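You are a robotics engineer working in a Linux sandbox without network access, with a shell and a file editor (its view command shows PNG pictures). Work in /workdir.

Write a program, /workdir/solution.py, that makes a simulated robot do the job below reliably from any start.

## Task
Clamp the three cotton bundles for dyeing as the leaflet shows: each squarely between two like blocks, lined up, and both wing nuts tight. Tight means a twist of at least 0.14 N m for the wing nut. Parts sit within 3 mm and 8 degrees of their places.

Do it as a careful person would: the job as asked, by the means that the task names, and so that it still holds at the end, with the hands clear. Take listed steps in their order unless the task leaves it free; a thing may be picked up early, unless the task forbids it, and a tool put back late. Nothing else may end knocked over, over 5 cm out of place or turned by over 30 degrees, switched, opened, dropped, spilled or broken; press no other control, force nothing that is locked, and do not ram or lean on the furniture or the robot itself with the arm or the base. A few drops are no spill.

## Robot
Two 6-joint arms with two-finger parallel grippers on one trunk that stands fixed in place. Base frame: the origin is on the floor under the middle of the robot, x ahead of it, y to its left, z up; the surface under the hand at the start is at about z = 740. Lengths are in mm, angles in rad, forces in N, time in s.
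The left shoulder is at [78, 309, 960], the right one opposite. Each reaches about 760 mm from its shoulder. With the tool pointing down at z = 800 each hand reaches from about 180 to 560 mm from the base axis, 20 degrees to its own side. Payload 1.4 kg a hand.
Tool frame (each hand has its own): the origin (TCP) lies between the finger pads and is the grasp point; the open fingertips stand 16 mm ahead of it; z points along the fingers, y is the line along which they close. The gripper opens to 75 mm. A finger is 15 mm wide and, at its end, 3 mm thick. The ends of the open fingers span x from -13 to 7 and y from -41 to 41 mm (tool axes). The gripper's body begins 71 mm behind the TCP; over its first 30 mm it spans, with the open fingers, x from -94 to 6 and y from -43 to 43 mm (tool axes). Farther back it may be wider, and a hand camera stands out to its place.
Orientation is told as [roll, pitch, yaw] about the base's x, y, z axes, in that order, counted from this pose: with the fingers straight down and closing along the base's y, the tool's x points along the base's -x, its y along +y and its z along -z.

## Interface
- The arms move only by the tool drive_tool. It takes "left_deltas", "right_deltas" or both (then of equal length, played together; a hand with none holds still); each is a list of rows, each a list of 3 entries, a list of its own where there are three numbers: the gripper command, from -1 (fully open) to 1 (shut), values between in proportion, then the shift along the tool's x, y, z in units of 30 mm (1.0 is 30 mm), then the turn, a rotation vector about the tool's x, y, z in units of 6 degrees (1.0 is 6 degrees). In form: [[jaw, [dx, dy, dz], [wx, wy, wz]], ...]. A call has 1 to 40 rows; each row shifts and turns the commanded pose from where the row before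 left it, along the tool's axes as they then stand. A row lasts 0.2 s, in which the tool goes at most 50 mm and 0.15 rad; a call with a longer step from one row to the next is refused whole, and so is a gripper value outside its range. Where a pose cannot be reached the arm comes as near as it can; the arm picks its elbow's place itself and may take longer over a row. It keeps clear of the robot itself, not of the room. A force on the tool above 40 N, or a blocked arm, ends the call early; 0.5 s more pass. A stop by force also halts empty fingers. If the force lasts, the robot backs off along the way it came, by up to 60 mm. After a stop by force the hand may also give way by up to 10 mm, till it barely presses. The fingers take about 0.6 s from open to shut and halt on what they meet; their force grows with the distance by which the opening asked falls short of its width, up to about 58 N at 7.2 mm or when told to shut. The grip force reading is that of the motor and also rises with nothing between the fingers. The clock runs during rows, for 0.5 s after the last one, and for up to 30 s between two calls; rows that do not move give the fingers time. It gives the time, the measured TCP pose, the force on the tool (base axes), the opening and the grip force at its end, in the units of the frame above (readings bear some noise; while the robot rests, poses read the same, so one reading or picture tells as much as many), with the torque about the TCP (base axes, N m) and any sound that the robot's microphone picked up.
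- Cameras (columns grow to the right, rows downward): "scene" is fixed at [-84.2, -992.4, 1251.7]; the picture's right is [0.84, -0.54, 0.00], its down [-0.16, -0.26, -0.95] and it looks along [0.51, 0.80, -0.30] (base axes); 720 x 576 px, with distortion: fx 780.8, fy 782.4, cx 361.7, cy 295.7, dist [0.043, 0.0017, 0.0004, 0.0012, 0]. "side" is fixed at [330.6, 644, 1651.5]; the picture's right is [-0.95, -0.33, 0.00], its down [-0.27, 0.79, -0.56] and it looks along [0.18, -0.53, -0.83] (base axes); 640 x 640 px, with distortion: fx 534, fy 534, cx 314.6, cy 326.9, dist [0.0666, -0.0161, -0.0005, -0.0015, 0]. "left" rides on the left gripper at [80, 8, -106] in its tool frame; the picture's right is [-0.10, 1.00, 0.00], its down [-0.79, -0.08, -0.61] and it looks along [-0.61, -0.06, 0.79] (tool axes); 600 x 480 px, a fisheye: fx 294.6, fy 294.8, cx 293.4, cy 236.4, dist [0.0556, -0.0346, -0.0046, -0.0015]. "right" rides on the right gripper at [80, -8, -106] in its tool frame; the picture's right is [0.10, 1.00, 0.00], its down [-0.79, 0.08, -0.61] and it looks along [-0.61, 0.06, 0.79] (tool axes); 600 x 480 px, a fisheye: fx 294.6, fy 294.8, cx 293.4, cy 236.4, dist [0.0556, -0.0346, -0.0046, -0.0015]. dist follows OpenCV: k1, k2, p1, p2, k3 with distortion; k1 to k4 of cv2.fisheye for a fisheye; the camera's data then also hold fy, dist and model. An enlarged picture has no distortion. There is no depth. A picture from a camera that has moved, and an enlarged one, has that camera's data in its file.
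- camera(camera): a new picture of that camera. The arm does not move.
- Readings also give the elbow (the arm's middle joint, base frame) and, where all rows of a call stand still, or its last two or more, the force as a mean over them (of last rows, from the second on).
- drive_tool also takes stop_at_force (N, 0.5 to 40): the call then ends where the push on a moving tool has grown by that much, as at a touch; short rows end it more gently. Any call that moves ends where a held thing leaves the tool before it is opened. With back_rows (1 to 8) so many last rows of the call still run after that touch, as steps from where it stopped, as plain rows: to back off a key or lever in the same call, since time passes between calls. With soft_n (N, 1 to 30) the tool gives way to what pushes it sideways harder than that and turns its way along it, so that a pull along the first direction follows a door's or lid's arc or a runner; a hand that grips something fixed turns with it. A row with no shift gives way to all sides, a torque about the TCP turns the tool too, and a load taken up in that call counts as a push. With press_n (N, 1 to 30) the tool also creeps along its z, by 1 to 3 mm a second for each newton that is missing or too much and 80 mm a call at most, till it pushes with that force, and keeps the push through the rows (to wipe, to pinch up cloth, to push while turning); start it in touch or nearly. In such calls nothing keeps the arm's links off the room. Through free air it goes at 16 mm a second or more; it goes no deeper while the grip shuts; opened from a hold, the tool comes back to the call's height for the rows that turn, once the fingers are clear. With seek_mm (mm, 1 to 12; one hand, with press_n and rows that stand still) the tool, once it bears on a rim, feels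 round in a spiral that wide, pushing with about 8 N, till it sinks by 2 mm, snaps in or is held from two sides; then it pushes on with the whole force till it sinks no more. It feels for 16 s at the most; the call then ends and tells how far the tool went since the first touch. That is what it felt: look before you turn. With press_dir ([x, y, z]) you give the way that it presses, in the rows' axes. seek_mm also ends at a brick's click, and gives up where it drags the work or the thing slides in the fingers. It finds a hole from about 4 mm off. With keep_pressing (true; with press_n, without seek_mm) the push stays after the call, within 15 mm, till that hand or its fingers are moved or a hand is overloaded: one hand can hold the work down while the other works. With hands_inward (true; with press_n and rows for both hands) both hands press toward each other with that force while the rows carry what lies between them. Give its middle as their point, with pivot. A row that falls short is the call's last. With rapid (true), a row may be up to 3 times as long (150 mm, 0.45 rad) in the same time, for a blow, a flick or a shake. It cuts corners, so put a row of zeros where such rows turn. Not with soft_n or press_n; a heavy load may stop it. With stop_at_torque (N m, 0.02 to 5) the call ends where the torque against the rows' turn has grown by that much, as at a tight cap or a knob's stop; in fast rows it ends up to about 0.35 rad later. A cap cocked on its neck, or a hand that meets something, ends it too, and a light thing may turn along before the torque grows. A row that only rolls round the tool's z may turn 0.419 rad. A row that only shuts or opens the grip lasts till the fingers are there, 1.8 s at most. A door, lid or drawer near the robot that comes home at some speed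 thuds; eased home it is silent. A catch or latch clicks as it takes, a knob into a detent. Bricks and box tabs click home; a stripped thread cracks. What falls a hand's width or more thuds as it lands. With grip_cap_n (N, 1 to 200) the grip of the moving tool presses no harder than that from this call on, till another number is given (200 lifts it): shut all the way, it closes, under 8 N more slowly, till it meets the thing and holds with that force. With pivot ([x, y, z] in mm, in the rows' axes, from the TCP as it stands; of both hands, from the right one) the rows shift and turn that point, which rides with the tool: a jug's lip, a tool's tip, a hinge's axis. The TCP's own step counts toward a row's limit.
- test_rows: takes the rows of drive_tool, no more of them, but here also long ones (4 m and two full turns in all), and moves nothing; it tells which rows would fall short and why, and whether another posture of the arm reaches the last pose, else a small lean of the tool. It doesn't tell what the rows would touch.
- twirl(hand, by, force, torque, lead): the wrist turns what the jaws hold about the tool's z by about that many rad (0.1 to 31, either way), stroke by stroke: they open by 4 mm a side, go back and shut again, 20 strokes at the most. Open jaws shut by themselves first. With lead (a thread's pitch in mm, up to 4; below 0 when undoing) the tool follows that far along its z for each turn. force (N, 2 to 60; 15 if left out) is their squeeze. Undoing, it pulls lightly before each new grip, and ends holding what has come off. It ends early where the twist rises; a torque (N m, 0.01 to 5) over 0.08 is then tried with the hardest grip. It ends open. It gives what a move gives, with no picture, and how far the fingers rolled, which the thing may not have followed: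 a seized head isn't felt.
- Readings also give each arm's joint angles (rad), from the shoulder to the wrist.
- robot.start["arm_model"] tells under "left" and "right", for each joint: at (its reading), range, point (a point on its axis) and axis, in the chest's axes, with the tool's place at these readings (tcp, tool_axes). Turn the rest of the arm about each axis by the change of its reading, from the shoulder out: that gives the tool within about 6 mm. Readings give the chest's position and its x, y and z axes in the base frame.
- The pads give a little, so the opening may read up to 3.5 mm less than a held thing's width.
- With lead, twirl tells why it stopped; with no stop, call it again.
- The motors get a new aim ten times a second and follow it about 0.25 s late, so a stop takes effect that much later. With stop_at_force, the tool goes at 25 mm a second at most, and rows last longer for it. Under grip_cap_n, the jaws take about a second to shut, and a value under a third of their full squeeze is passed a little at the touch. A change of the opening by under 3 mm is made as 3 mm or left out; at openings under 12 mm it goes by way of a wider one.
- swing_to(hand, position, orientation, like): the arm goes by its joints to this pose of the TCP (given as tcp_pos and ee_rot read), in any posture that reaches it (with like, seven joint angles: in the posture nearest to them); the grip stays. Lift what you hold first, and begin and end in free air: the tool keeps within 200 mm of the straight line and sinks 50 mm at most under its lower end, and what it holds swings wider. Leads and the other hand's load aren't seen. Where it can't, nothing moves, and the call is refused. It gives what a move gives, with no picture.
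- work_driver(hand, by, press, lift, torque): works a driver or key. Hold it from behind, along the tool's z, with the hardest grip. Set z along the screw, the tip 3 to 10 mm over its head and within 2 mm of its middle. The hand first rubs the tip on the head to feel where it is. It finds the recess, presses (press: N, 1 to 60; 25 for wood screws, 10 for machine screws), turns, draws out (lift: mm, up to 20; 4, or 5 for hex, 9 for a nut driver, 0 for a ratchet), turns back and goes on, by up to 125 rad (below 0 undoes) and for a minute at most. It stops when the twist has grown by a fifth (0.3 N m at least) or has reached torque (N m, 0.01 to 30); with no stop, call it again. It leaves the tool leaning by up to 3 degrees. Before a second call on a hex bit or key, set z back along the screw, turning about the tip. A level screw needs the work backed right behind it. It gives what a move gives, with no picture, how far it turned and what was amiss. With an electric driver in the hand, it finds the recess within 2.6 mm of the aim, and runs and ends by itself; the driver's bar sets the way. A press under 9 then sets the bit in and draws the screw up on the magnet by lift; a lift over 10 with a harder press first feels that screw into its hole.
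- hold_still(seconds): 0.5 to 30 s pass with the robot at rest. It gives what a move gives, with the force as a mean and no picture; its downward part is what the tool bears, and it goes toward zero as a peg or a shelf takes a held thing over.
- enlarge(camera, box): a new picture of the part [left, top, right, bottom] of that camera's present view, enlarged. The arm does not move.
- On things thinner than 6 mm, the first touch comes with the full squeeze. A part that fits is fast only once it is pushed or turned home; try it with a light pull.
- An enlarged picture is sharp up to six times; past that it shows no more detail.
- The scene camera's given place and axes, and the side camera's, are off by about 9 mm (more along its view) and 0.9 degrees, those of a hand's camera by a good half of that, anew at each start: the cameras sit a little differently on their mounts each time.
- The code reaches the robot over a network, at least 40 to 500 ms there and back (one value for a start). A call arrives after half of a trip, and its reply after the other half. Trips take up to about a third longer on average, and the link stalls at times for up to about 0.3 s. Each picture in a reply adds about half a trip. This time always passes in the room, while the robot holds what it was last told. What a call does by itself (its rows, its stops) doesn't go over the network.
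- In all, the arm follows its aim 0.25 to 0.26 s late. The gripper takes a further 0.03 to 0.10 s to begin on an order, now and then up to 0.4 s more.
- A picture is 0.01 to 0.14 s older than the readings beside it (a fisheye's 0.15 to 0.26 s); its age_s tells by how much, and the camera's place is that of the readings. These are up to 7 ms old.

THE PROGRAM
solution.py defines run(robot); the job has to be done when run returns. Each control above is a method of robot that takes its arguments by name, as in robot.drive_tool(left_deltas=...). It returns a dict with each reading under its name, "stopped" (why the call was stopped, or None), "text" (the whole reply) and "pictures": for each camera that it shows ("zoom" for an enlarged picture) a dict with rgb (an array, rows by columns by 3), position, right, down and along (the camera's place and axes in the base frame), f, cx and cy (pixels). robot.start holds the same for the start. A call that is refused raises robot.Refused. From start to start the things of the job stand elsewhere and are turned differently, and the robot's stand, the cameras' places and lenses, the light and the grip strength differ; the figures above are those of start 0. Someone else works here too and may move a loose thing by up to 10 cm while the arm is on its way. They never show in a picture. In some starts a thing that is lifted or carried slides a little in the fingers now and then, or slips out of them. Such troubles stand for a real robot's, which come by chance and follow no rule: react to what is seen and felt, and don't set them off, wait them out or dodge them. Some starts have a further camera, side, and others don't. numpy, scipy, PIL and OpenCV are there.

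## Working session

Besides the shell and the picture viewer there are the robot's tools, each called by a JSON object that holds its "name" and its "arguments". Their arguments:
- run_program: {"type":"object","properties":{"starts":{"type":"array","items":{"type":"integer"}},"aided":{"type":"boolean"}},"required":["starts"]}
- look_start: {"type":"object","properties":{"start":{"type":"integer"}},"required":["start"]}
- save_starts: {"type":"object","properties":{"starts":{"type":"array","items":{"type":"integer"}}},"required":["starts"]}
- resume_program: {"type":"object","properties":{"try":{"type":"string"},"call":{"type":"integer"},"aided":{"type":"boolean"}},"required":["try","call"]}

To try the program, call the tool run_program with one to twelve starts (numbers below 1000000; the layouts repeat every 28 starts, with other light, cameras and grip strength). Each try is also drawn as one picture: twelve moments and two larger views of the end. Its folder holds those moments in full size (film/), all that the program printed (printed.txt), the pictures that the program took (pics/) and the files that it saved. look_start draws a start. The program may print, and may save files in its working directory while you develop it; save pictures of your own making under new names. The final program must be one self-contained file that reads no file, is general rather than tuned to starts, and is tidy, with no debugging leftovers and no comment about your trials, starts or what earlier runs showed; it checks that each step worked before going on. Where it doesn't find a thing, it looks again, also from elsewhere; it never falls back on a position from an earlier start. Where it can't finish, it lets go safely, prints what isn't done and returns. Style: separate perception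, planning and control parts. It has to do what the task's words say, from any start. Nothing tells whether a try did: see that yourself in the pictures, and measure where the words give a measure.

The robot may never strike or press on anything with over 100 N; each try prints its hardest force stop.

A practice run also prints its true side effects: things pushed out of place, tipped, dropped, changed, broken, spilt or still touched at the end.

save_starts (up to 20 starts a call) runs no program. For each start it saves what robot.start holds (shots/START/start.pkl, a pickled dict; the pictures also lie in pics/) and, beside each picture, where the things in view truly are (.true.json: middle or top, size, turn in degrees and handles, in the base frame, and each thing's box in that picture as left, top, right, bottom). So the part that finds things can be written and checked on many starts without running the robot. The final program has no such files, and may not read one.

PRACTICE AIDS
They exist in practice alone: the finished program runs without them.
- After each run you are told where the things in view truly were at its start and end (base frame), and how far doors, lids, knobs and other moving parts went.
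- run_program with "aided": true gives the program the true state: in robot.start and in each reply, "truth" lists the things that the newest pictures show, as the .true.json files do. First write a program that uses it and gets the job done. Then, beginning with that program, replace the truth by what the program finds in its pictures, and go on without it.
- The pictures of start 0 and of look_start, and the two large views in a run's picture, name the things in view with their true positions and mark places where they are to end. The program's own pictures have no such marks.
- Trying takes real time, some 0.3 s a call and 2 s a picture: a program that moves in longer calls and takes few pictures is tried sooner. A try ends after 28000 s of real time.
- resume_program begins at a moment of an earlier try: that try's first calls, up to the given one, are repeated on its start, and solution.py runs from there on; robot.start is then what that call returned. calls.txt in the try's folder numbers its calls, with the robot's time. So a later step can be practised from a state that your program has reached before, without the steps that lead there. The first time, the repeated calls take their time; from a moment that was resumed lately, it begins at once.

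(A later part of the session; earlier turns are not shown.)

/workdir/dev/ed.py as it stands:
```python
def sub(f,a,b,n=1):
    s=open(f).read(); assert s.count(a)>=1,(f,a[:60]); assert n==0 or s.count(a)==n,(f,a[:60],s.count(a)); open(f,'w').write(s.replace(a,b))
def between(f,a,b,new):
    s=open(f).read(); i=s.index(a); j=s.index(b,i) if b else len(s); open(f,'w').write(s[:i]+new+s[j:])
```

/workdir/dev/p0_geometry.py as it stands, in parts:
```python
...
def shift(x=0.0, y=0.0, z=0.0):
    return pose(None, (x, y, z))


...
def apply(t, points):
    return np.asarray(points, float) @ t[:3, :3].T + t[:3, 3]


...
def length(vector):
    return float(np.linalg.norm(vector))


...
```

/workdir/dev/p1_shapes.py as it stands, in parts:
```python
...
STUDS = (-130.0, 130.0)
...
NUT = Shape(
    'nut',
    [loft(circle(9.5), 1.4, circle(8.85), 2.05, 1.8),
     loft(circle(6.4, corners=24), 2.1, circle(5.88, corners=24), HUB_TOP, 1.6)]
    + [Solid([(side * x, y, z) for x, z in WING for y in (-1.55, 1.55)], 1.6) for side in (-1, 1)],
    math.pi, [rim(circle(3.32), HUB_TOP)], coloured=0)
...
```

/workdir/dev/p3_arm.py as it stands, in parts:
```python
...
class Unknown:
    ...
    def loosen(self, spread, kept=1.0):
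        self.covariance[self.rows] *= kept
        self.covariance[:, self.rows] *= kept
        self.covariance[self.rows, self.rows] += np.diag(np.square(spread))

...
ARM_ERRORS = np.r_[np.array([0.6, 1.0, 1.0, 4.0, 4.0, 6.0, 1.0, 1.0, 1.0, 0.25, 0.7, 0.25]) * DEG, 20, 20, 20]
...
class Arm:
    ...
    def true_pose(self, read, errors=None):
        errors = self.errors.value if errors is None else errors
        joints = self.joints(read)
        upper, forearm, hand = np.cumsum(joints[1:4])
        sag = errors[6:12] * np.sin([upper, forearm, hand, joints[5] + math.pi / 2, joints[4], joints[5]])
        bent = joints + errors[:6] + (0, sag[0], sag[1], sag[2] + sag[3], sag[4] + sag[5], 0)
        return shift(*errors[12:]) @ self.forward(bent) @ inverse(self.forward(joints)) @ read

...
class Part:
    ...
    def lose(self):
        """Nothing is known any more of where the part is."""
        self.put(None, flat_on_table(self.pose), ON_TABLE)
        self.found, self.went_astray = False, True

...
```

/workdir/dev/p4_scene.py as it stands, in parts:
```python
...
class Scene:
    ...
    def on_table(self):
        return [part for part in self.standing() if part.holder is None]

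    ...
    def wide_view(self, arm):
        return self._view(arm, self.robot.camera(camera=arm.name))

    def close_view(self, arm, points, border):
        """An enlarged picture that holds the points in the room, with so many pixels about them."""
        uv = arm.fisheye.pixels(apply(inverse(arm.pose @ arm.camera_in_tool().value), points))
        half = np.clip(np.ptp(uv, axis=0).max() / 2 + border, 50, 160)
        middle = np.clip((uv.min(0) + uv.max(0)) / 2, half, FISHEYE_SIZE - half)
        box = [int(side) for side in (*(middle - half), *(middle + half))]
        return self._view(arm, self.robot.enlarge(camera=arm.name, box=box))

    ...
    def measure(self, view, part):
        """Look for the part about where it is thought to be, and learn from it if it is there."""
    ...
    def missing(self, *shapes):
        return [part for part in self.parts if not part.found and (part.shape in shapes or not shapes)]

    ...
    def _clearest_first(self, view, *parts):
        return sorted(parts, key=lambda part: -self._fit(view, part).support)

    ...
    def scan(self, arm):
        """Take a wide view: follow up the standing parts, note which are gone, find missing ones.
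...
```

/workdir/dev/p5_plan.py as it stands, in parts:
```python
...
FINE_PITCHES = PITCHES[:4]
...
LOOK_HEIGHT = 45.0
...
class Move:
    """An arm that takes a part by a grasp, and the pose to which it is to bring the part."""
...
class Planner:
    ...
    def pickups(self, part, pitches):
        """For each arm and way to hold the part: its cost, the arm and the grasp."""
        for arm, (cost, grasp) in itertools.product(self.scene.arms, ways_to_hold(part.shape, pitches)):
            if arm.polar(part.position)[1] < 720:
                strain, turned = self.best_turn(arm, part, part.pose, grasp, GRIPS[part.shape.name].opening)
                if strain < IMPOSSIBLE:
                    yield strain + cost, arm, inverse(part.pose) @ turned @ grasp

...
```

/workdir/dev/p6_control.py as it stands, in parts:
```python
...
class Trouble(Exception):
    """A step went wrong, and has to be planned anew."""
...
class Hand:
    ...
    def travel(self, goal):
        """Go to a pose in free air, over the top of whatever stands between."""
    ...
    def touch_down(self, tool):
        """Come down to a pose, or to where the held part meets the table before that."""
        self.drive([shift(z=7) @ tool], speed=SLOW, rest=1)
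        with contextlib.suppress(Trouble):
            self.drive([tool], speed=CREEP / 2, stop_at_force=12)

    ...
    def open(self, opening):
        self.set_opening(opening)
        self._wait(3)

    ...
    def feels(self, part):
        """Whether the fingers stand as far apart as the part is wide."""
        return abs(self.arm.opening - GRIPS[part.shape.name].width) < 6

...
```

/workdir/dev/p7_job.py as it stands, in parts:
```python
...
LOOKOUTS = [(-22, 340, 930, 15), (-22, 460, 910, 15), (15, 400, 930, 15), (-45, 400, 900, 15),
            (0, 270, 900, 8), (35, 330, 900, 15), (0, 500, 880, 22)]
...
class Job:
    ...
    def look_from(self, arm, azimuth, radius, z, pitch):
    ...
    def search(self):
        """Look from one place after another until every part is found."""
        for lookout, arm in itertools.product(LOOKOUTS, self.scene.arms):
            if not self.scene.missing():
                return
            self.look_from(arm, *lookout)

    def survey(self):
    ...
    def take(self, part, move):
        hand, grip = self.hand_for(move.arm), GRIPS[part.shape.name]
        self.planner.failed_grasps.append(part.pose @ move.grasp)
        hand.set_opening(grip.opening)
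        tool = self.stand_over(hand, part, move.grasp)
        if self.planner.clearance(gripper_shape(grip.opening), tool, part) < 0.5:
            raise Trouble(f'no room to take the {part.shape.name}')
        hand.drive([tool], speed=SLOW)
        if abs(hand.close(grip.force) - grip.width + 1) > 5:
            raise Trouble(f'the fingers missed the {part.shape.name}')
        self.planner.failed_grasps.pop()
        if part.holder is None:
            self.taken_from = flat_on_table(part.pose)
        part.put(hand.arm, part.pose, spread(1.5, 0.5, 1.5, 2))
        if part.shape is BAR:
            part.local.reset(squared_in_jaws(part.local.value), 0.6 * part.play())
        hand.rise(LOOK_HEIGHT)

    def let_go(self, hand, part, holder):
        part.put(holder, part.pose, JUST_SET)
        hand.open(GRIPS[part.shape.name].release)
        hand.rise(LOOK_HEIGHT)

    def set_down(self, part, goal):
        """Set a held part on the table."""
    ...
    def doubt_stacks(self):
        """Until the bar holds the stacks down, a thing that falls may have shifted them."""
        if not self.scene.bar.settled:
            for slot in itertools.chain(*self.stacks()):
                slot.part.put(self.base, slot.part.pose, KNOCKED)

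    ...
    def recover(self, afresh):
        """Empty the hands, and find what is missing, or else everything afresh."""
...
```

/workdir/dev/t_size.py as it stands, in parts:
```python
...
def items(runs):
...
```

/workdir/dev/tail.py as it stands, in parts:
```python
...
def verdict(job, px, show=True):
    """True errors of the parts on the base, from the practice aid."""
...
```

```bash
cd /workdir/dev; export OMP_NUM_THREADS=1 OPENBLAS_NUM_THREADS=1; python fitview.py 092_start350 655 656 659 1110 1111 1112 1114 1115 1117 full; cd ..; L=runs/092_start350/log.txt; sed -n '1345,1375p' $L | cut -c1-200; echo; sed -n '927,943p' $L | cut -c1-170
```

```text
[602 1166s]   measure #898 base 10 OK sup 0.76 shown 0.09 d 590 (0.4 -0.3 0.3|-0.0 0.0 0.0) err [ 0.1 -0.  -0.8] 0.8
[602 1166s]   measure #899 bar 9 OK sup 0.57 shown 0.72 d 528 (-3.7 0.8 1.2|0.8 0.4 0.1) onbase est (0.6 -0.5 114.6 yaw -179.6 tilt 1.4) true (-10.7 1.3 116.0 yaw -179.0 tilt 0.0) 5
[603 1173s] drive_tool right 19  [303.0, 101.8, 939.1] F [0.19, 0.17, 0.53] T [-0.02, 0.01, 0.06] w 75.0 0.1 J 1.14 0.43 0.00 1.54 0.65 2.05 0.64 
[604 1173s]   measure #900 base 10 FAIL sup 0.36 shown 0.29 d 365 (-0.4 -4.2 1.4|-0.3 -0.4 0.1) 
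[604 1173s]   measure #902 bar 9 OK sup 0.71 shown 0.34 d 308 (-5.8 -0.5 0.1|2.7 1.1 -0.0) onbase est (6.0 -0.4 115.9 yaw -179.6 tilt 3.5) true (-10.7 1.3 116.0 yaw -179.0 tilt 0.0) 5
[605 1173s]   measure #903 base 10 FAIL sup 0.28 shown 0.22 d 367 (0.6 -1.7 -0.2|-0.7 -0.2 0.3) 
[605 1173s]   measure #904 bar 9 OK sup 0.78 shown 0.33 d 311 (-0.8 -4.6 -1.5|0.1 0.4 -1.3) onbase est (4.5 -0.1 113.4 yaw 179.9 tilt 3.8) true (-10.7 1.3 116.0 yaw -179.0 tilt 0.0) 5
[605 1173s]   watch [ 4.7  0.1 20. ] [ 4.4 -0.3 31.8]  true (-10.7 1.3 116.0 yaw -179.0 tilt 0.0) 5
[606 1177s] drive_tool left 5  [436.9, 135.2, 854.0] F [-1.52, 0.61, -0.74] T [-0.04, -0.02, -0.03] w 39.8 53.9 J 0.34 0.56 0.00 1.60 0.91 1.13 -1.43 
[607 1177s]   measure #905 base 10 FAIL sup 0.47 shown 0.25 d 367 (0.7 -6.0 -0.8|-0.2 -1.0 -0.0) 
[607 1177s]   measure #906 bar 9 OK sup 0.75 shown 0.41 d 321 (1.0 -0.6 0.0|0.1 0.2 0.3) onbase est (1.0 -1.6 93.9 yaw 180.0 tilt 1.6) true (-13.3 -0.5 97.0 yaw -179.0 tilt 0.0) 1
[608 1177s]   measure #907 base 10 FAIL sup 0.28 shown 0.21 d 369 (-1.2 -5.5 -2.4|-1.2 -0.3 0.7) 
[608 1177s]   measure #909 bar 9 OK sup 0.96 shown 0.36 d 313 (-11.6 1.2 0.6|0.3 -0.4 0.8) onbase est (9.4 -1.4 93.8 yaw -179.8 tilt 1.4) true (-13.3 -0.5 97.0 yaw -179.0 tilt 0.0) 1
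[609 1184s] drive_tool right 19  [348.0, -173.9, 1057.5] F [1.28, 0.09, 0.93] T [0.02, 0.0, -0.01] w 75.0 0.1 J 0.18 -0.08 0.00 1.67 1.18 0.92 -0.97 
[610 1184s]   measure #910 base 10 OK sup 0.62 shown 0.34 d 588 (1.7 -1.5 0.2|-1.6 -0.1 0.0) err [ 0.8 -0.1 -0.6] 0.8
[610 1184s]   measure #911 bar 9 OK sup 0.59 shown 0.48 d 526 (-5.6 1.4 2.3|-0.3 2.1 0.2) onbase est (9.4 -2.4 95.3 yaw -179.9 tilt 2.3) true (-13.3 -0.5 97.0 yaw -179.0 tilt 0.0) 1
[611 1184s]   measure #912 base 10 OK sup 0.77 shown 0.09 d 590 (0.0 -0.0 -0.3|0.0 -0.1 0.0) err [ 0.9 -0.2 -0.7] 0.8
[611 1184s]   measure #913 bar 9 OK sup 0.74 shown 0.56 d 536 (3.6 0.3 -1.4|-0.3 -0.5 0.0) onbase est (8.6 -2.6 95.4 yaw -179.8 tilt 2.1) true (-13.3 -0.5 97.0 yaw -179.0 tilt 0.0) 1
[611 1184s]   watch [ 8.7 -3.1  3.3] [ 8.5 -2.2 12.5]  true (-13.3 -0.5 97.0 yaw -179.0 tilt 0.0) 1
[612 1187s] drive_tool left 5  [443.1, 142.8, 853.7] F [-0.15, 0.2, -0.22] T [-0.02, 0.02, 0.0] w 39.8 54.1 J 0.32 0.58 0.00 1.57 0.93 1.15 -1.45 
[613 1187s]   measure #914 base 10 OK sup 0.57 shown 0.36 d 589 (0.4 -0.1 0.6|0.1 -0.0 -0.0) err [ 1.  -0.1 -0.6] 0.8
[613 1187s]   measure #915 bar 9 OK sup 0.62 shown 0.44 d 541 (-0.2 0.5 0.6|-0.1 0.0 0.1) onbase est (-0.6 1.1 95.0 yaw -179.9 tilt 1.5) true (-21.6 3.5 97.0 yaw -179.0 tilt 0.0) 1
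[614 1187s]   measure #916 base 10 OK sup 0.74 shown 0.09 d 590 (-0.1 0.0 -0.0|-0.0 0.0 0.0) err [ 1.  -0.1 -0.6] 0.8
[614 1187s]   measure #917 bar 9 OK sup 0.71 shown 0.57 d 544 (2.1 -0.3 -0.8|-0.3 -0.3 -0.1) onbase est (-1.3 1.3 95.0 yaw -179.9 tilt 1.3) true (-21.6 3.5 97.0 yaw -180.0 tilt 0.0) 1
[615 1194s] drive_tool right 19  [303.5, 100.4, 939.0] F [-0.12, 0.15, 0.1] T [-0.02, 0.0, -0.01] w 75.0 0.0 J 1.14 0.43 0.00 1.55 0.64 2.04 0.64 
[616 1194s]   measure #918 base 10 FAIL sup 0.46 shown 0.26 d 365 (3.0 -5.2 1.2|-0.1 -0.6 -0.0) 
[616 1194s]   measure #919 bar 9 OK sup 0.70 shown 0.43 d 323 (0.3 -0.9 0.1|0.2 -0.5 -0.1) onbase est (-1.4 1.3 95.0 yaw -179.9 tilt 1.2) true (-21.4 2.6 97.0 yaw -180.0 tilt 0.0) 1
[617 1194s]   measure #920 base 10 FAIL sup 0.26 shown 0.22 d 368 (-0.9 -4.5 -0.4|-0.7 -0.2 0.7) 
[617 1194s]   measure #921 bar 9 OK sup 0.93 shown 0.34 d 325 (-1.9 -3.8 -1.5|-0.0 0.3 -0.9) onbase est (-3.1 1.5 93.9 yaw -180.0 tilt 1.2) true (-21.4 2.6 97.0 yaw -180.0 tilt 0.0) 1
[617 1194s]   watch [-3.   1.5  3.8] [-3.1  1.5  9. ] ) true (-21.4 2.6 97.0 yaw -180.0 tilt 0.0) 1
[618 1197s] drive_tool left 5  [440.4, 139.6, 854.0] F [-0.02, 0.18, -0.17] T [-0.01, 0.02, 0.04] w 39.8 53.5 J 0.33 0.58 0.00 1.57 0.93 1.15 -1.44 

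[379 668s] > recover
[380 673s] drive_tool left 3  [406.0, 59.7, 879.8] F [0.13, 0.21, -1.12] T [0.02, -0.03, 0.04] w 50.4 0.1 J 0.59 0.58 0.00 1.46 0.94 1.74 0.89 
[381 673s]   measure #616 base 10 OK sup 0.88 shown 0.59 d 274 (0.4 -0.0 -0.1|0.5 0.1 0.0) err [-4.9  0.8 -0.4] 0.2
[381 673s]   measure #617 square 1 OK sup 0.90 shown 0.91 d 235 (-0.0 0.3 0.9|-0.4 -0.1 -0.2) onbase est (-0.0 -0.2 48.0 yaw -91.4 tilt 0.4) true (0.3 -1.0 48.0 yaw -1.0 
[381 673s]   measure #618 bundle 7 OK sup 0.94 shown 0.69 d 251 (-0.0 0.3 -0.0|-0.1 -0.3 -0.3) onbase est (0.3 -0.3 28.2 yaw -90.1 tilt 0.6) true (0.3 -1.0 28.0 yaw -180.
[381 673s]   measure #619 bundle 6 OK sup 0.91 shown 0.64 d 295 (-0.3 -0.0 -0.5|0.2 0.0 -0.2) onbase est (-75.4 0.1 28.3 yaw -90.3 tilt 0.4) true (-75.4 -0.5 28.0 yaw 90.
[381 673s]   measure #620 round 3 OK sup 0.90 shown 1.00 d 281 (-0.0 -0.0 0.3|-0.5 0.1 -0.0) onbase est (-75.2 -0.5 48.0 yaw -99.0 tilt 0.5) true (-75.2 -1.5 48.0 yaw -47
[381 673s]   measure #621 bundle 8 OK sup 0.94 shown 0.89 d 225 (-0.2 0.0 0.4|0.2 0.2 -0.1) onbase est (76.1 0.5 28.4 yaw -179.6 tilt 0.6) true (76.4 0.8 28.0 yaw -180.0 
[381 673s]   measure #622 triangle 5 OK sup 0.93 shown 1.00 d 206 (-0.1 0.3 0.2|-0.3 0.5 -0.1) onbase est (76.7 -4.3 48.0 yaw -120.1 tilt 0.1) true (77.4 -5.2 48.0 yaw -0
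[381 673s]   adopt #623 bar 9 OK sup 0.97 shown 0.86 d 377 (-1.0 -9.8 -2.0|-1.7 -0.2 -1.1) err [-9.8 -1.6 -0.1] 0.0
[382 673s]   adopt #624 nut 12 OK sup 0.67 shown 1.00 d 297 (0.5 1.4 3.6|-0.2 -1.2 73.6) err [-4.5 -1.8  0. ] 0.1
[383 686s] drive_tool left 13  [379.6, 171.7, 926.2] F [0.31, 0.14, 0.68] T [0.01, 0.02, 0.0] w 75.0 0.0 J 0.38 0.22 0.00 1.78 0.88 1.57 0.05 
[384 686s]   measure #625 base 10 OK sup 0.89 shown 0.62 d 320 (2.3 -1.5 0.3|0.1 0.0 -0.1) err [-5.6 -0.   1. ] 1.2
[384 686s]   measure #626 square 1 OK sup 0.93 shown 1.00 d 280 (0.3 0.1 0.9|0.6 0.5 -0.3) onbase est (-0.0 -0.2 48.0 yaw -91.4 tilt 0.4) true (0.3 -1.0 48.0 yaw -1.0 til
[384 686s]   measure #627 bundle 7 OK sup 0.96 shown 0.84 d 297 (0.0 0.0 -0.0|0.1 -0.1 0.1) onbase est (0.3 -0.3 28.2 yaw -90.1 tilt 0.6) true (0.3 -1.0 28.0 yaw -180.0 t
[384 686s]   measure #628 bundle 6 OK sup 0.95 shown 0.85 d 296 (-0.3 0.3 -0.3|0.2 -0.2 -0.1) onbase est (-75.4 0.1 28.3 yaw -90.3 tilt 0.4) true (-75.4 -0.5 28.0 yaw 90.
[384 686s]   measure #629 round 3 OK sup 0.91 shown 1.00 d 279 (-0.0 -0.1 0.1|-0.1 0.4 -0.4) onbase est (-75.2 -0.5 48.0 yaw -99.1 tilt 0.5) true (-75.2 -1.5 48.0 yaw -47
```

View /workdir/m.png

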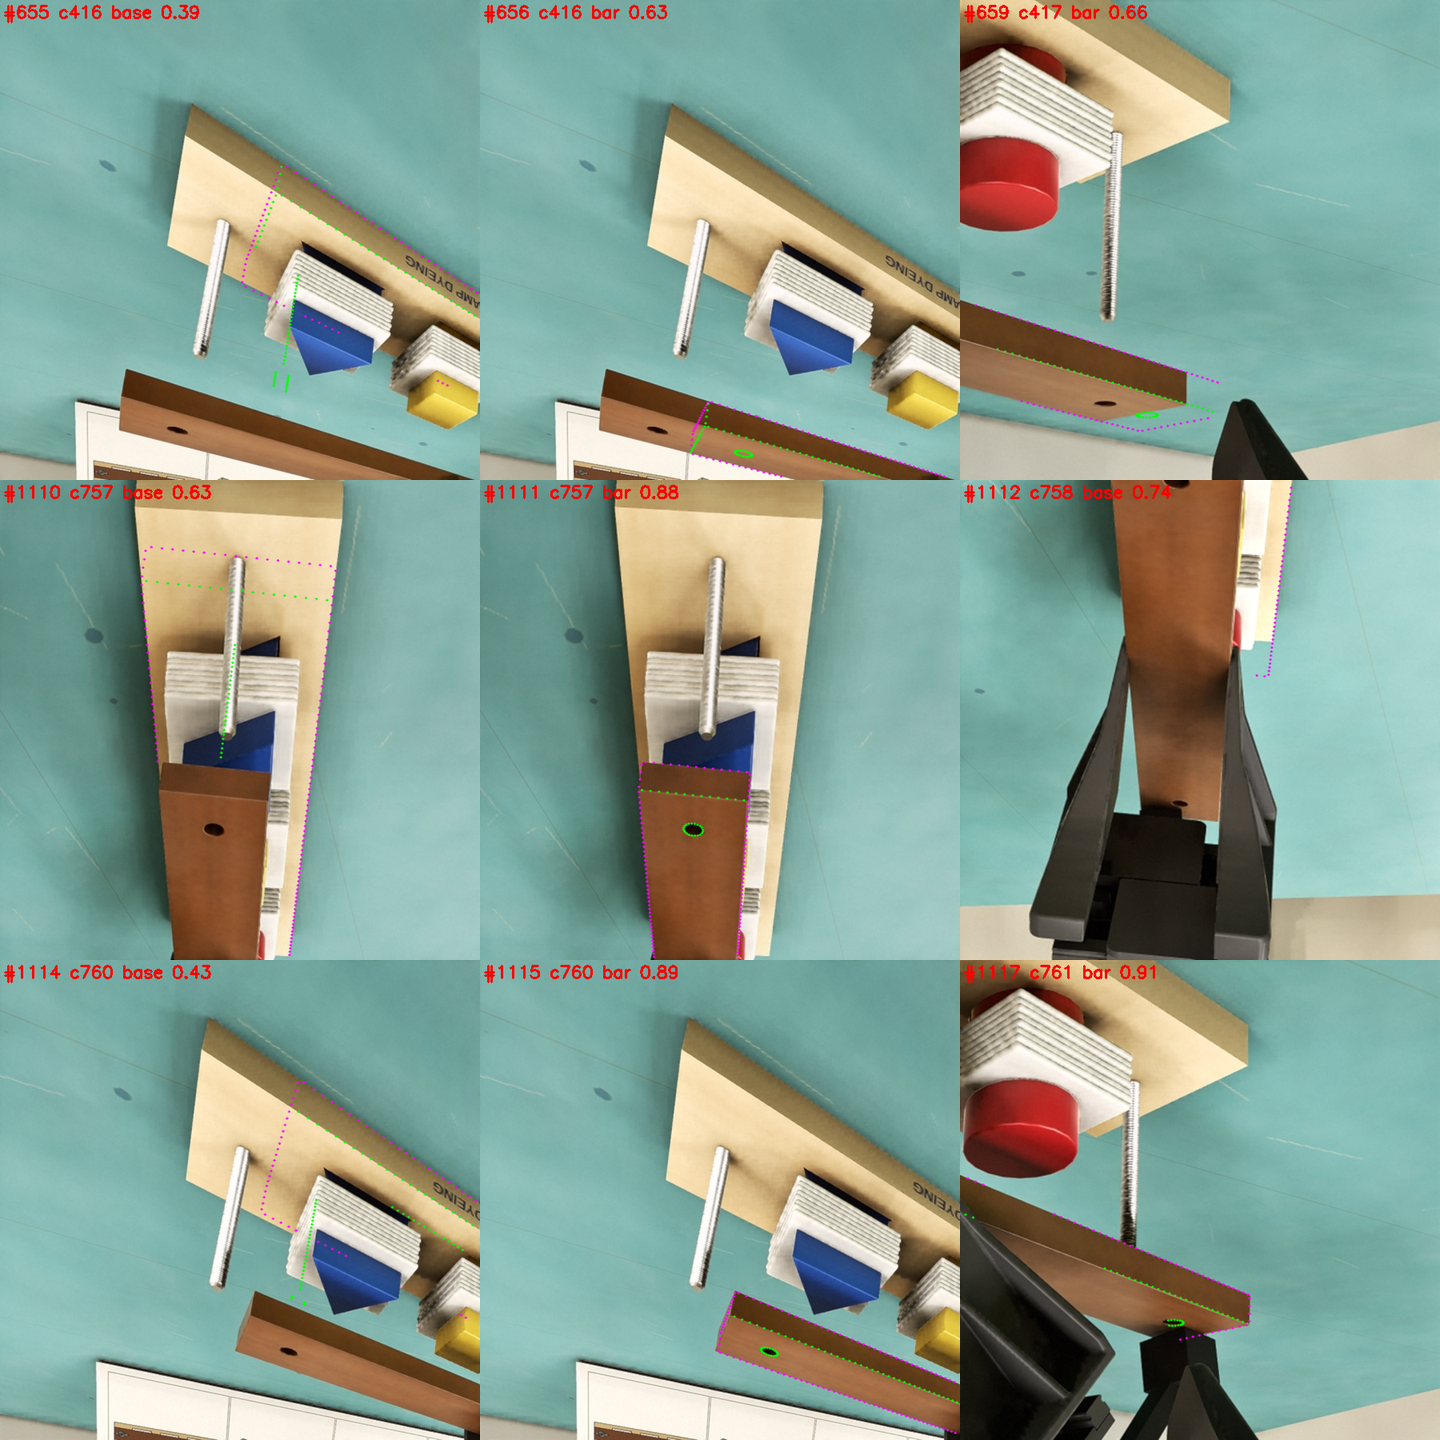

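```bash
cd /workdir; export OMP_NUM_THREADS=1 OPENBLAS_NUM_THREADS=1; python - <<'E'
import glob,re
for d in sorted(glob.glob('runs/092_start*')+glob.glob('runs/090_start*')+glob.glob('runs/08[0-8]_start*')):
    try: L=open(d+'/log.txt').read().split('\n')
    except Exception: continue
    on=False; seq=[]
    for l in L:
        if '> fit_bar' in l: on=True
        elif 'CHECKPOINT' in l or 'recover' in l: on=False
        m=re.search(r'measure #\d+ base 10 (OK|FAIL) sup (\S+)',l)
        if on and m: seq.append(m.group(1)=='OK')
    near,far=seq[0::2],seq[1::2]
    if seq and (not all(seq)): print(d[5:],len(near),'near fails',near.count(False),'far fails',far.count(False),'both',sum(not a and not b for a,b in zip(near,far)))
    elif seq: print(d[5:],len(near),'ok',end='; ')
E
grep -n "def measure_ends" -A12 dev/p4_scene.py; grep -n "def search" -A8 dev/p7_job.py; grep -n "def empty_hands" -A24 dev/p7_job.py; grep -n "taken_from" dev/*.py; cat dev/ed.py
```

```text
082_start293 14 ok; 082_start303 12 ok; 082_start304 16 ok; 082_start305 12 ok; 082_start306 16 ok; 082_start307 14 ok; 082_start308 12 ok; 082_start309 16 ok; 082_start310 12 ok; 082_start311 16 ok; 082_start312 12 ok; 086_start313 12 ok; 086_start314 14 ok; 086_start315 14 ok; 086_start316 18 ok; 086_start317 16 ok; 086_start318 16 ok; 086_start319 14 ok; 086_start320 14 ok; 086_start321 12 ok; 086_start322 14 ok; 086_start323 16 ok; 086_start324 12 ok; 090_start325 16 ok; 090_start333 16 ok; 092_start349 16 ok; 092_start350 110 near fails 55 far fails 56 both 54
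092_start351 16 ok; 092_start352 14 ok; 092_start353 16 ok; 092_start354 14 ok; 092_start355 16 ok; 092_start356 14 ok; 092_start357 14 ok; 092_start359 32 near fails 0 far fails 6 both 0
092_start361 14 ok; 092_start363 12 ok; 279:    def measure_ends(self, arm, bar):
280-        """Measure the base and the bar over it, in an enlarged picture of each end; tells whether the bar was seen."""
281-        box = np.array([(x, y, z) for x in (-30, 30) for y, z in ((-36, 0), (36, 0), (0, 130))])
282-        eye, seen = apply(arm.pose, arm.lens[:3, 3]), False
283-        for x in sorted(STUDS, key=lambda x: length(apply(self.base.pose, (x, 0, 0)) - eye)):
284-            view = self.close_view(arm, apply(self.base.pose, box + (x, 0, 0)), 6)
285-            view.depth_error = 0.02
286-            self.measure(view, self.base)
287-            seen |= self.measure(view, bar)
288-        return seen
289-
290-    def _clearest_first(self, view, *parts):
291-        return sorted(parts, key=lambda part: -self._fit(view, part).support)
86:    def search(self):
87-        """Look from one place after another until every part is found."""
88-        for lookout, arm in itertools.product(LOOKOUTS, self.scene.arms):
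89-            if not self.scene.missing():
90-                return
91-            self.look_from(arm, *lookout)
92-
93-    def survey(self):
94-        for arm in self.scene.arms:
562:    def empty_hands(self):
563-        """Put back what the hands hold, and note what they have lost."""
564-        for arm, hand in self.hands.items():
565-            for part in self.scene.parts:
566-                if part.holder is arm and hand.feels(part):
567-                    self.set_down(part, self.taken_from)
568-                elif part.holder is arm:
569-                    part.lose()
570-                    self.doubt_stacks()
571-            if hand.jaw > 0.99:
572-                hand.open(min(WIDEST_OPENING, arm.opening + 14))
573-
574-    def recover(self, afresh):
575-        """Empty the hands, and find what is missing, or else everything afresh."""
576-        self.empty_hands()
577-        if afresh:
578-            self.scene.forget()
579-        for arm, hand in self.hands.items():
580-            if arm.pose[2, 3] < TABLE_Z + 130 and self.scene.missing():
581-                hand.rise(TABLE_Z + 140 - arm.pose[2, 3], FAST)
582-                self.scene.scan(arm)
583-        self.search()
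584-
585-    def persist(self, step, *arguments):
586-        """Repeat a step until it tells that it is done."""
dev/p7_job.py:66:        self.taken_from = None
dev/p7_job.py:151:            self.taken_from = flat_on_table(part.pose)
dev/p7_job.py:567:                    self.set_down(part, self.taken_from)
def sub(f,a,b,n=1):
    s=open(f).read(); assert s.count(a)>=1,(f,a[:60]); assert n==0 or s.count(a)==n,(f,a[:60],s.count(a)); open(f,'w').write(s.replace(a,b))
def between(f,a,b,new):
    s=open(f).read(); i=s.index(a); j=s.index(b,i) if b else len(s); open(f,'w').write(s[:i]+new+s[j:])
```

```bash
cd /workdir/dev; export OMP_NUM_THREADS=1 OPENBLAS_NUM_THREADS=1; python - <<'E'
from ed import *
between('p4_scene.py','    def measure_ends(','    def _clearest_first(','''    def _end_view(self, arm, x):
        """An enlarged picture of one end of the base, with its stud and the room above that."""
        box = [(x + along, y, z) for along in (-30, 30) for y, z in ((-36, 0), (36, 0), (0, 130))]
        view = self.close_view(arm, apply(self.base.pose, box), 6)
        view.depth_error = 0.02
        return view

    def measure_ends(self, arm, bar):
        """Measure the base and the bar over it at each end; tells whether the bar was seen.

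        An arm that does not see the nearer end where it should takes its bearings anew from the whole base.
        """
        eye, seen = apply(arm.pose, arm.lens[:3, 3]), False
        ends = sorted(STUDS, key=lambda x: length(apply(self.base.pose, (x, 0, 0)) - eye))
        for x in ends:
            view = self._end_view(arm, x)
            if not self.measure(view, self.base) and x == ends[0]:
                arm.errors.loosen(0.5 * ARM_ERRORS)
                self.measure(self.wide_view(arm), self.base)
                view = self._end_view(arm, x)
                self.measure(view, self.base)
            seen |= self.measure(view, bar)
        return seen

''')
between('p7_job.py','    def search(self):','    def survey(','''    def search(self, least_looks=0):
        """Look from one place after another until every part is found."""
        for looks, (lookout, arm) in enumerate(itertools.product(LOOKOUTS, self.scene.arms)):
            if looks >= least_looks and not self.scene.missing():
                return
            self.look_from(arm, *lookout)

''')
sub('p7_job.py','        self.taken_from = None\n','        self.taken_from = None           # where the last part that was taken off the table stood\n        self.taken_at = None             # what the arm read at the last grip\n')
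sub('p7_job.py','''        self.planner.failed_grasps.pop()
''','''        self.planner.failed_grasps.pop()
        self.taken_at = hand.arm.read
''')
between('p7_job.py','    def empty_hands(self):','            if hand.jaw > 0.99:','''    def put_back(self, hand, part):
        """Set a held part on the table; if that fails, go by the readings, which no false estimate can spoil."""
        with contextlib.suppress(Trouble):
            self.set_down(part, self.taken_from)
        if part.holder is hand.arm and hand.feels(part):
            tool = hand.arm.true_pose(self.taken_at)
            hand.travel(shift(z=LOOK_HEIGHT) @ tool)
            hand.touch_down(tool)
            self.let_go(hand, part, None)
            part.lose()

    def empty_hands(self):
        """Put back what the hands hold, and note what they have lost."""
        for arm, hand in self.hands.items():
            for part in self.scene.parts:
                if part.holder is arm and hand.feels(part):
                    self.put_back(hand, part)
                if part.holder is arm:
                    part.lose()
                    self.doubt_stacks()
''')
sub('p7_job.py','''        """Empty the hands, and find what is missing, or else everything afresh."""''','''        """Empty the hands, and find what is missing, or else look at everything afresh with both arms."""''')
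sub('p7_job.py','''                self.scene.scan(arm)
        self.search()

    def persist''','''                self.scene.scan(arm)
        self.search(least_looks=4 if afresh else 0)

    def persist''')
E
cat m_bar.py; sed -n '120,140p' tail.py; cat build.py | head -30; ls ../runs/092_start350/state_03[7-9]*.pkl ../runs/092_start350/state_04*.pkl
```

```text
def main(job):
    job.persist(job.fill, job.slots[-3])
        st = _pickle.loads(__import__('base64').b64decode(RESUME)); _ST['call'] = st['call']
        px.start = dict(robot.start, pictures={k: dict(v, rgb=np.zeros((480, 600, 3))) for k, v in st['lenses'].items()})
    job = Job(px)
    if RESUME: _restore(job, st)
    try: MAIN(job) if MAIN else job.run()
    except Exception: log(_tb.format_exc()); print(_tb.format_exc().strip().split("\n")[-1])
    report(job); checkpoint(job, 'end')
    try: verdict(job, px)
    except Exception: log(_tb.format_exc())
    _pickle.dump(_FITS, open('fits.pkl', 'wb')); _pickle.dump(_TRACE, open('trace.pkl', 'wb'))
    print('calls', _ST['call'], 'sim', _ST['t'], 'cpu %.0f' % (_time.process_time() - t0), 'missing', [p.shape.name for p in job.scene.parts if not p.found])
"""build.py [final] [main=FILE] [resume=STATE.pkl]"""
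import glob,sys,base64,os
d=os.path.dirname(os.path.abspath(__file__)); a=dict((x.split('=')+[1])[:2] for x in sys.argv[1:])
s=''.join(open(f).read() for f in sorted(glob.glob(d+'/p[0-9]_*.py')))
import re
s=re.sub(r'\n{4,}','\n\n\n',s)
if 'final' in a:
    s=re.sub(r'(?m)^ +log\(.*\n','',s); assert not re.search(r'\b(_fmt|_abs|_err|log)\(',s.replace('math.log(',''))
if 'final' not in a:
    s+=open(d+'/tail.py').read()
    if 'resume' in a: s+='RESUME = %r\n'%base64.b64encode(open(a['resume'],'rb').read()).decode()
    if 'main' in a: s+=open(a['main']).read()+'\nMAIN = main\n'
compile(s,'solution.py','exec'); open(d+'/../solution.py','w').write(s); print(len(s.split('\n')),'lines')
../runs/092_start350/state_0379.pkl
../runs/092_start350/state_0385.pkl
../runs/092_start350/state_0392.pkl
../runs/092_start350/state_0400.pkl
```

```bash
cd /workdir/dev; cat > m_fix.py <<'E'
def main(job):
    job.persist(job.fill)
    verdict(job, job.scene.robot, False)
    nut = [p for p in job.scene.on_table() if p.shape is NUT][0]
    cost, arm, grasp = min(job.planner.pickups(nut, FINE_PITCHES), key=lambda p: p[0])
    job.take(nut, Move(cost, arm, grasp, None))
    job.hands[arm].travel(shift(20, 60, 80) @ arm.pose)
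    def fail(*a): raise Trouble('test')
    job.set_down = fail
    job.recover(afresh=True)
E
python build.py main=m_fix.py resume=../runs/092_start350/state_0400.pkl; sed -n 398,402p ../runs/092_start350/calls.txt
```

```text
2651 lines
398 757.4 s drive_tool
399 759.3 s drive_tool
400 759.6 s camera
401 769.8 s drive_tool
402 776.3 s drive_tool
```

{"name": "resume_program", "arguments": {"try": "092_start350", "call": 400, "aided": true}}

```text
start 350: the program ran to its end; ended at 968 s after 98 calls; force stops 0; side effects: none; picture: runs/093_start350/film.png
truly, at the start (base frame, mm): dye clamp base middle [484.0, 130.0, 784.0], turned -89.0 degrees; round resist block middle [378.0, 336.0, 748.0], turned -125.0 degrees; round resist block middle [561.0, 388.0, 748.0], turned -130.0 degrees; folded cotton bundle middle [385.0, -4.0, 750.0], turned -141.0 degrees; square resist block middle [354.0, 459.0, 748.0], turned -100.0 degrees; square resist block middle [462.0, 441.0, 748.0], turned 115.0 degrees; folded cotton bundle middle [484.0, -184.0, 750.0], turned 21.0 degrees; triangle resist block middle [350.0, 542.0, 748.0], turned -82.0 degrees; triangle resist block middle [459.0, 345.0, 748.0], turned -80.0 degrees; folded cotton bundle middle [478.0, -306.0, 750.0], turned -68.0 degrees; clamp bar middle [599.0, -47.0, 746.0], turned 86.0 degrees; wing nut middle [393.0, -134.0, 750.0], turned 46.0 degrees; wing nut middle [307.0, -91.0, 750.0], turned 179.0 degrees
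truly, at the end (base frame, mm): dye clamp base middle [438.0, 126.0, 784.0], turned -105.0 degrees; round resist block middle [457.0, 199.0, 760.0], turned 147.0 degrees; round resist block middle [456.0, 199.0, 796.0], turned -152.0 degrees; folded cotton bundle middle [457.0, 199.0, 778.0], turned -15.0 degrees; square resist block middle [437.0, 126.0, 796.0], turned -106.0 degrees; square resist block middle [437.0, 126.0, 760.0], turned 75.0 degrees; folded cotton bundle middle [419.0, 52.0, 778.0], turned 75.0 degrees; triangle resist block middle [410.0, 49.0, 760.0], turned 134.0 degrees; triangle resist block middle [419.0, 51.0, 796.0], turned -105.0 degrees; folded cotton bundle middle [437.0, 126.0, 778.0], turned 75.0 degrees; clamp bar middle [438.0, 125.0, 810.0], turned 75.0 degrees; wing nut middle [393.0, -134.0, 750.0], turned 46.0 degrees; wing nut middle [306.0, -92.0, 750.0], turned 179.0 degrees; dye clamp leaflet middle [804.0, 60.0, 873.0], turned -89.0 degrees
ro(1 -1|0) sq(0 -1|0) tr(0 0|-1) bu(1 -1|0) bu(0 -1|0) bu(0 1|0) ro(1 -2|-0) sq(0 -1|-1) tr(1 -1|0) ba(1 0|0)
calls 498 sim 964.9 cpu 34 missing []
```

```bash
cd /workdir; L=runs/093_start350/log.txt; grep -n -E "TROUBLE|CHECKPOINT|\] > |watch|FAIL|VERDICT" $L | cut -c1-170 | head -50; echo; sed -n '/> recover/,$p' $L | grep -E "drive|adopt|base 10" | cut -c1-170 | head -40; cd dev; python build.py final; cd ..; awk 'length>120' solution.py; python -m pyflakes solution.py 2>/dev/null; diff solution_091.py solution.py
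```

```text
1:[400 0s] CHECKPOINT fill 
2:[400 0s] > supply bar 
3:[400 0s] > take bar9 left
19:[410 785s] VERDICT ro(1 -1|0) sq(0 -1|0) tr(0 0|-1) bu(1 -1|0) bu(0 -1|0) bu(0 1|0) ro(1 -2|-0) sq(0 -1|-1) tr(1 -1|0)
20:[410 785s] > fit_bar bar9 bar
23:[413 798s]   measure #9 base 10 FAIL sup 0.43 shown 0.39 d 546 (-5.3 19.7 6.9|-0.2 2.8 -1.6) 
34:[419 806s]   watch [ 2.2 -4.  23.1] [ 2.2 -2.8 28.8] ) true (2.0 -3.6 113.0 yaw -180.0 tilt 0.0) 1
45:[425 815s]   watch [ 1.3 -0.2  5.5] [ 1.2 -1.3 12. ] .5) true (1.0 0.3 95.0 yaw -180.0 tilt 0.0) 1
56:[431 824s]   watch [1.  0.8 2.8] [0.9 1.1 9.2] .4) true (0.7 1.2 93.0 yaw -180.0 tilt 0.0) 2
67:[437 834s]   watch [-0.4  1.2  4. ] [-0.4  0.7 10.1] 4) true (-0.5 1.9 94.0 yaw -180.0 tilt 0.0) 2
78:[443 843s]   watch [-0.   0.1 -4.9] [-0.1 -0.5  1.5] .4) true (0.0 0.0 85.0 yaw -180.0 tilt 0.0) 2
89:[449 852s]   watch [ 0.1 -0.5 -8.3] [ 0.  -1.  -3.2] .1) true (0.0 0.0 81.0 yaw -180.0 tilt 0.0) 2
100:[455 861s]   watch [ -0.5   0.1 -12.4] [ -0.5  -0.6 -12.8] ) true (-1.0 -0.3 74.0 yaw -180.0 tilt 0.0) 1
113:[463 874s]   watch [ -0.2   0.9 -23.5] [ -0.2   0.6 -23.8] .0) true (1.0 0.3 64.0 yaw -180.0 tilt 0.0) 0
115:[464 874s] VERDICT ro(1 -1|0) sq(0 -1|0) tr(0 0|-1) bu(1 -1|0) bu(0 -1|0) bu(0 1|0) ro(1 -2|-0) sq(0 -1|-1) tr(1 -1|0) ba(1 0|0)
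116:[464 874s] > take nut11 left
130:[475 902s] > recover
163:[497 965s]   measure #123 bundle 7 FAIL sup 0.58 shown 0.32 d 395 (-0.6 0.3 0.8|-0.1 0.1 -0.2) 
180:[497 965s] CHECKPOINT end
191:[498 965s] VERDICT ro(1 -1|0) sq(0 -1|0) tr(0 0|-1) bu(1 -1|0) bu(0 -1|0) bu(0 1|0) ro(1 -2|-0) sq(0 -1|-1) tr(1 -1|0) ba(1 0|0)

[476 905s] drive_tool left 12  [305.0, -88.1, 806.6] F [-0.84, 0.86, 0.31] T [-0.01, 0.02, 0.02] w 34.4 53.9 J 1.00 0.81 0.00 1.36 0.76 1.41 -0.54 
[477 907s] drive_tool left 5  [306.2, -87.9, 772.2] F [-0.3, 0.9, -0.4] T [0.01, 0.0, 0.01] w 34.4 53.9 J 1.00 0.88 0.00 1.39 0.68 1.41 -0.54 
[478 909s] drive_tool left 7 {'stop_at_force': 12} [305.3, -87.4, 761.8] F [-0.04, -0.1, 0.35] T [0.03, 0.0, 0.01] w 34.4 53.8 J 1.00 0.90 0.00 1.41 0.64 1.41 -0.54 
[479 911s] drive_tool left 3  [305.1, -87.4, 761.8] F [-0.24, 0.22, 0.68] T [0.02, -0.03, 0.02] w 48.4 0.1 J 1.00 0.90 0.00 1.41 0.64 1.41 -0.54 
[480 913s] drive_tool left 6  [305.4, -87.8, 804.2] F [0.06, -0.12, -0.86] T [0.0, 0.01, 0.0] w 48.4 0.1 J 1.00 0.82 0.00 1.35 0.77 1.41 -0.54 
[481 915s] drive_tool left 5  [305.1, -83.6, 879.7] F [-0.01, -0.39, -0.92] T [-0.07, -0.01, 0.01] w 48.4 0.1 J 0.99 0.73 0.00 1.22 1.00 1.41 -0.54 
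[483 915s]   adopt #81 nut 11 OK sup 0.76 shown 1.00 d 245 (0.0 3.3 2.6|-0.9 -1.2 -0.5) err [ 5.8 12.2  0. ] -0.7
[484 915s]   adopt #82 nut 12 OK sup 0.79 shown 1.00 d 278 (-1.8 -14.0 1.5|-0.1 0.2 15.9) err [ 5.7 12.2  0. ] 0.5
[485 925s] drive_tool left 26  [372.8, 155.0, 930.6] F [1.47, -0.31, 0.5] T [-0.03, 0.0, 0.01] w 75.0 0.1 J 0.41 0.23 0.00 1.75 0.92 1.55 0.09 
[487 925s]   measure #95 base 10 OK sup 0.85 shown 0.46 d 323 (-0.2 6.9 -0.8|0.6 0.8 -0.4) err [ 0.  15.6 -0. ] -0.0
[488 936s] drive_tool left 17  [316.3, 395.2, 939.7] F [-0.11, 0.41, 0.43] T [0.0, 0.05, -0.01] w 75.0 0.1 J -0.37 -0.03 0.00 2.00 0.94 1.57 0.12 
[489 940s] drive_tool right 17  [383.2, -192.5, 926.6] F [0.02, 0.01, 0.03] T [-0.01, 0.0, -0.01] w 75.0 0.1 J 0.31 0.23 0.00 1.77 0.91 1.53 -0.10 
[491 940s]   measure #110 base 10 OK sup 0.86 shown 0.47 d 475 (4.9 -7.2 -2.3|-0.2 -0.8 1.2) err [-0.7 17.5 -0.3] -0.2
[492 948s] drive_tool right 17  [318.7, -430.9, 942.5] F [0.32, 0.21, 0.56] T [-0.02, -0.01, -0.02] w 75.0 0.1 J -0.47 0.05 0.00 1.90 0.98 1.55 -0.08 
[493 953s] drive_tool left 20  [488.7, 109.2, 913.2] F [0.8, -0.06, 0.77] T [0.02, 0.0, 0.02] w 75.0 0.1 J 0.41 0.76 0.00 1.02 1.11 1.56 0.08 
[494 953s]   measure #116 base 10 OK sup 0.85 shown 0.19 d 261 (1.2 -2.7 -1.0|-1.8 1.0 0.7) err [-2.3 21.3 -1.3] -0.5
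[495 960s] drive_tool left 20  [323.1, 397.5, 934.9] F [-0.03, 0.38, 0.97] T [0.03, 0.05, -0.01] w 75.0 0.0 J -0.38 0.00 0.00 1.99 0.92 1.56 0.11 
[496 965s] drive_tool right 20  [489.5, -152.5, 911.1] F [-1.87, -0.29, -0.33] T [0.03, 0.01, 0.02] w 75.0 0.0 J 0.33 0.70 0.00 1.14 1.07 1.53 -0.10 
[497 965s]   measure #120 base 10 OK sup 0.88 shown 0.42 d 416 (2.2 -1.3 -5.3|-0.2 0.2 0.1) err [-2.2 15.3 -1.8] -0.4
2499 lines
1186a1187,1193
>     def _end_view(self, arm, x):
>         """An enlarged picture of one end of the base, with its stud and the room above that."""
>         box = [(x + along, y, z) for along in (-30, 30) for y, z in ((-36, 0), (36, 0), (0, 130))]
>         view = self.close_view(arm, apply(self.base.pose, box), 6)
>         view.depth_error = 0.02
>         return view
> 
1188,1189c1195,1198
<         """Measure the base and the bar over it, in an enlarged picture of each end; tells whether the bar was seen."""
<         box = np.array([(x, y, z) for x in (-30, 30) for y, z in ((-36, 0), (36, 0), (0, 130))])
---
>         """Measure the base and the bar over it at each end; tells whether the bar was seen.
> 
>         An arm that does not see the nearer end where it should takes its bearings anew from the whole base.
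>         """
1191,1194c1200,1207
<         for x in sorted(STUDS, key=lambda x: length(apply(self.base.pose, (x, 0, 0)) - eye)):
<             view = self.close_view(arm, apply(self.base.pose, box + (x, 0, 0)), 6)
<             view.depth_error = 0.02
<             self.measure(view, self.base)
---
>         ends = sorted(STUDS, key=lambda x: length(apply(self.base.pose, (x, 0, 0)) - eye))
>         for x in ends:
>             view = self._end_view(arm, x)
>             if not self.measure(view, self.base) and x == ends[0]:
>                 arm.errors.loosen(0.5 * ARM_ERRORS)
>                 self.measure(self.wide_view(arm), self.base)
>                 view = self._end_view(arm, x)
>                 self.measure(view, self.base)
1920c1933,1934
<         self.taken_from = None
---
>         self.taken_from = None           # where the last part that was taken off the table stood
>         self.taken_at = None             # what the arm read at the last grip
1940c1954
<     def search(self):
---
>     def search(self, least_looks=0):
1942,1943c1956,1957
<         for lookout, arm in itertools.product(LOOKOUTS, self.scene.arms):
<             if not self.scene.missing():
---
>         for looks, (lookout, arm) in enumerate(itertools.product(LOOKOUTS, self.scene.arms)):
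>             if looks >= least_looks and not self.scene.missing():
2003a2018
>         self.taken_at = hand.arm.read
2407a2423,2433
>     def put_back(self, hand, part):
>         """Set a held part on the table; if that fails, go by the readings, which no false estimate can spoil."""
>         with contextlib.suppress(Trouble):
>             self.set_down(part, self.taken_from)
>         if part.holder is hand.arm and hand.feels(part):
>             tool = hand.arm.true_pose(self.taken_at)
>             hand.travel(shift(z=LOOK_HEIGHT) @ tool)
>             hand.touch_down(tool)
>             self.let_go(hand, part, None)
>             part.lose()
> 
2413,2414c2439,2440
<                     self.set_down(part, self.taken_from)
<                 elif part.holder is arm:
---
>                     self.put_back(hand, part)
>                 if part.holder is arm:
2421c2447
<         """Empty the hands, and find what is missing, or else everything afresh."""
---
>         """Empty the hands, and find what is missing, or else look at everything afresh with both arms."""
2429c2455
<         self.search()
---
>         self.search(least_looks=4 if afresh else 0)
```

```bash
cd /workdir; cp solution.py solution_094.py; mkdir -p dev_bak_094; cp dev/p[0-7]_*.py dev_bak_094/; grep -c -E "\blog\(|pickle|truth" solution.py; grep -n -E "\blog\(|pickle|truth" solution.py
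```

```text
1
526:    for reach in [*np.geomspace(reach, 2.5, 2 + int(2.5 * math.log(reach / 2.5))), 2.0]:
```

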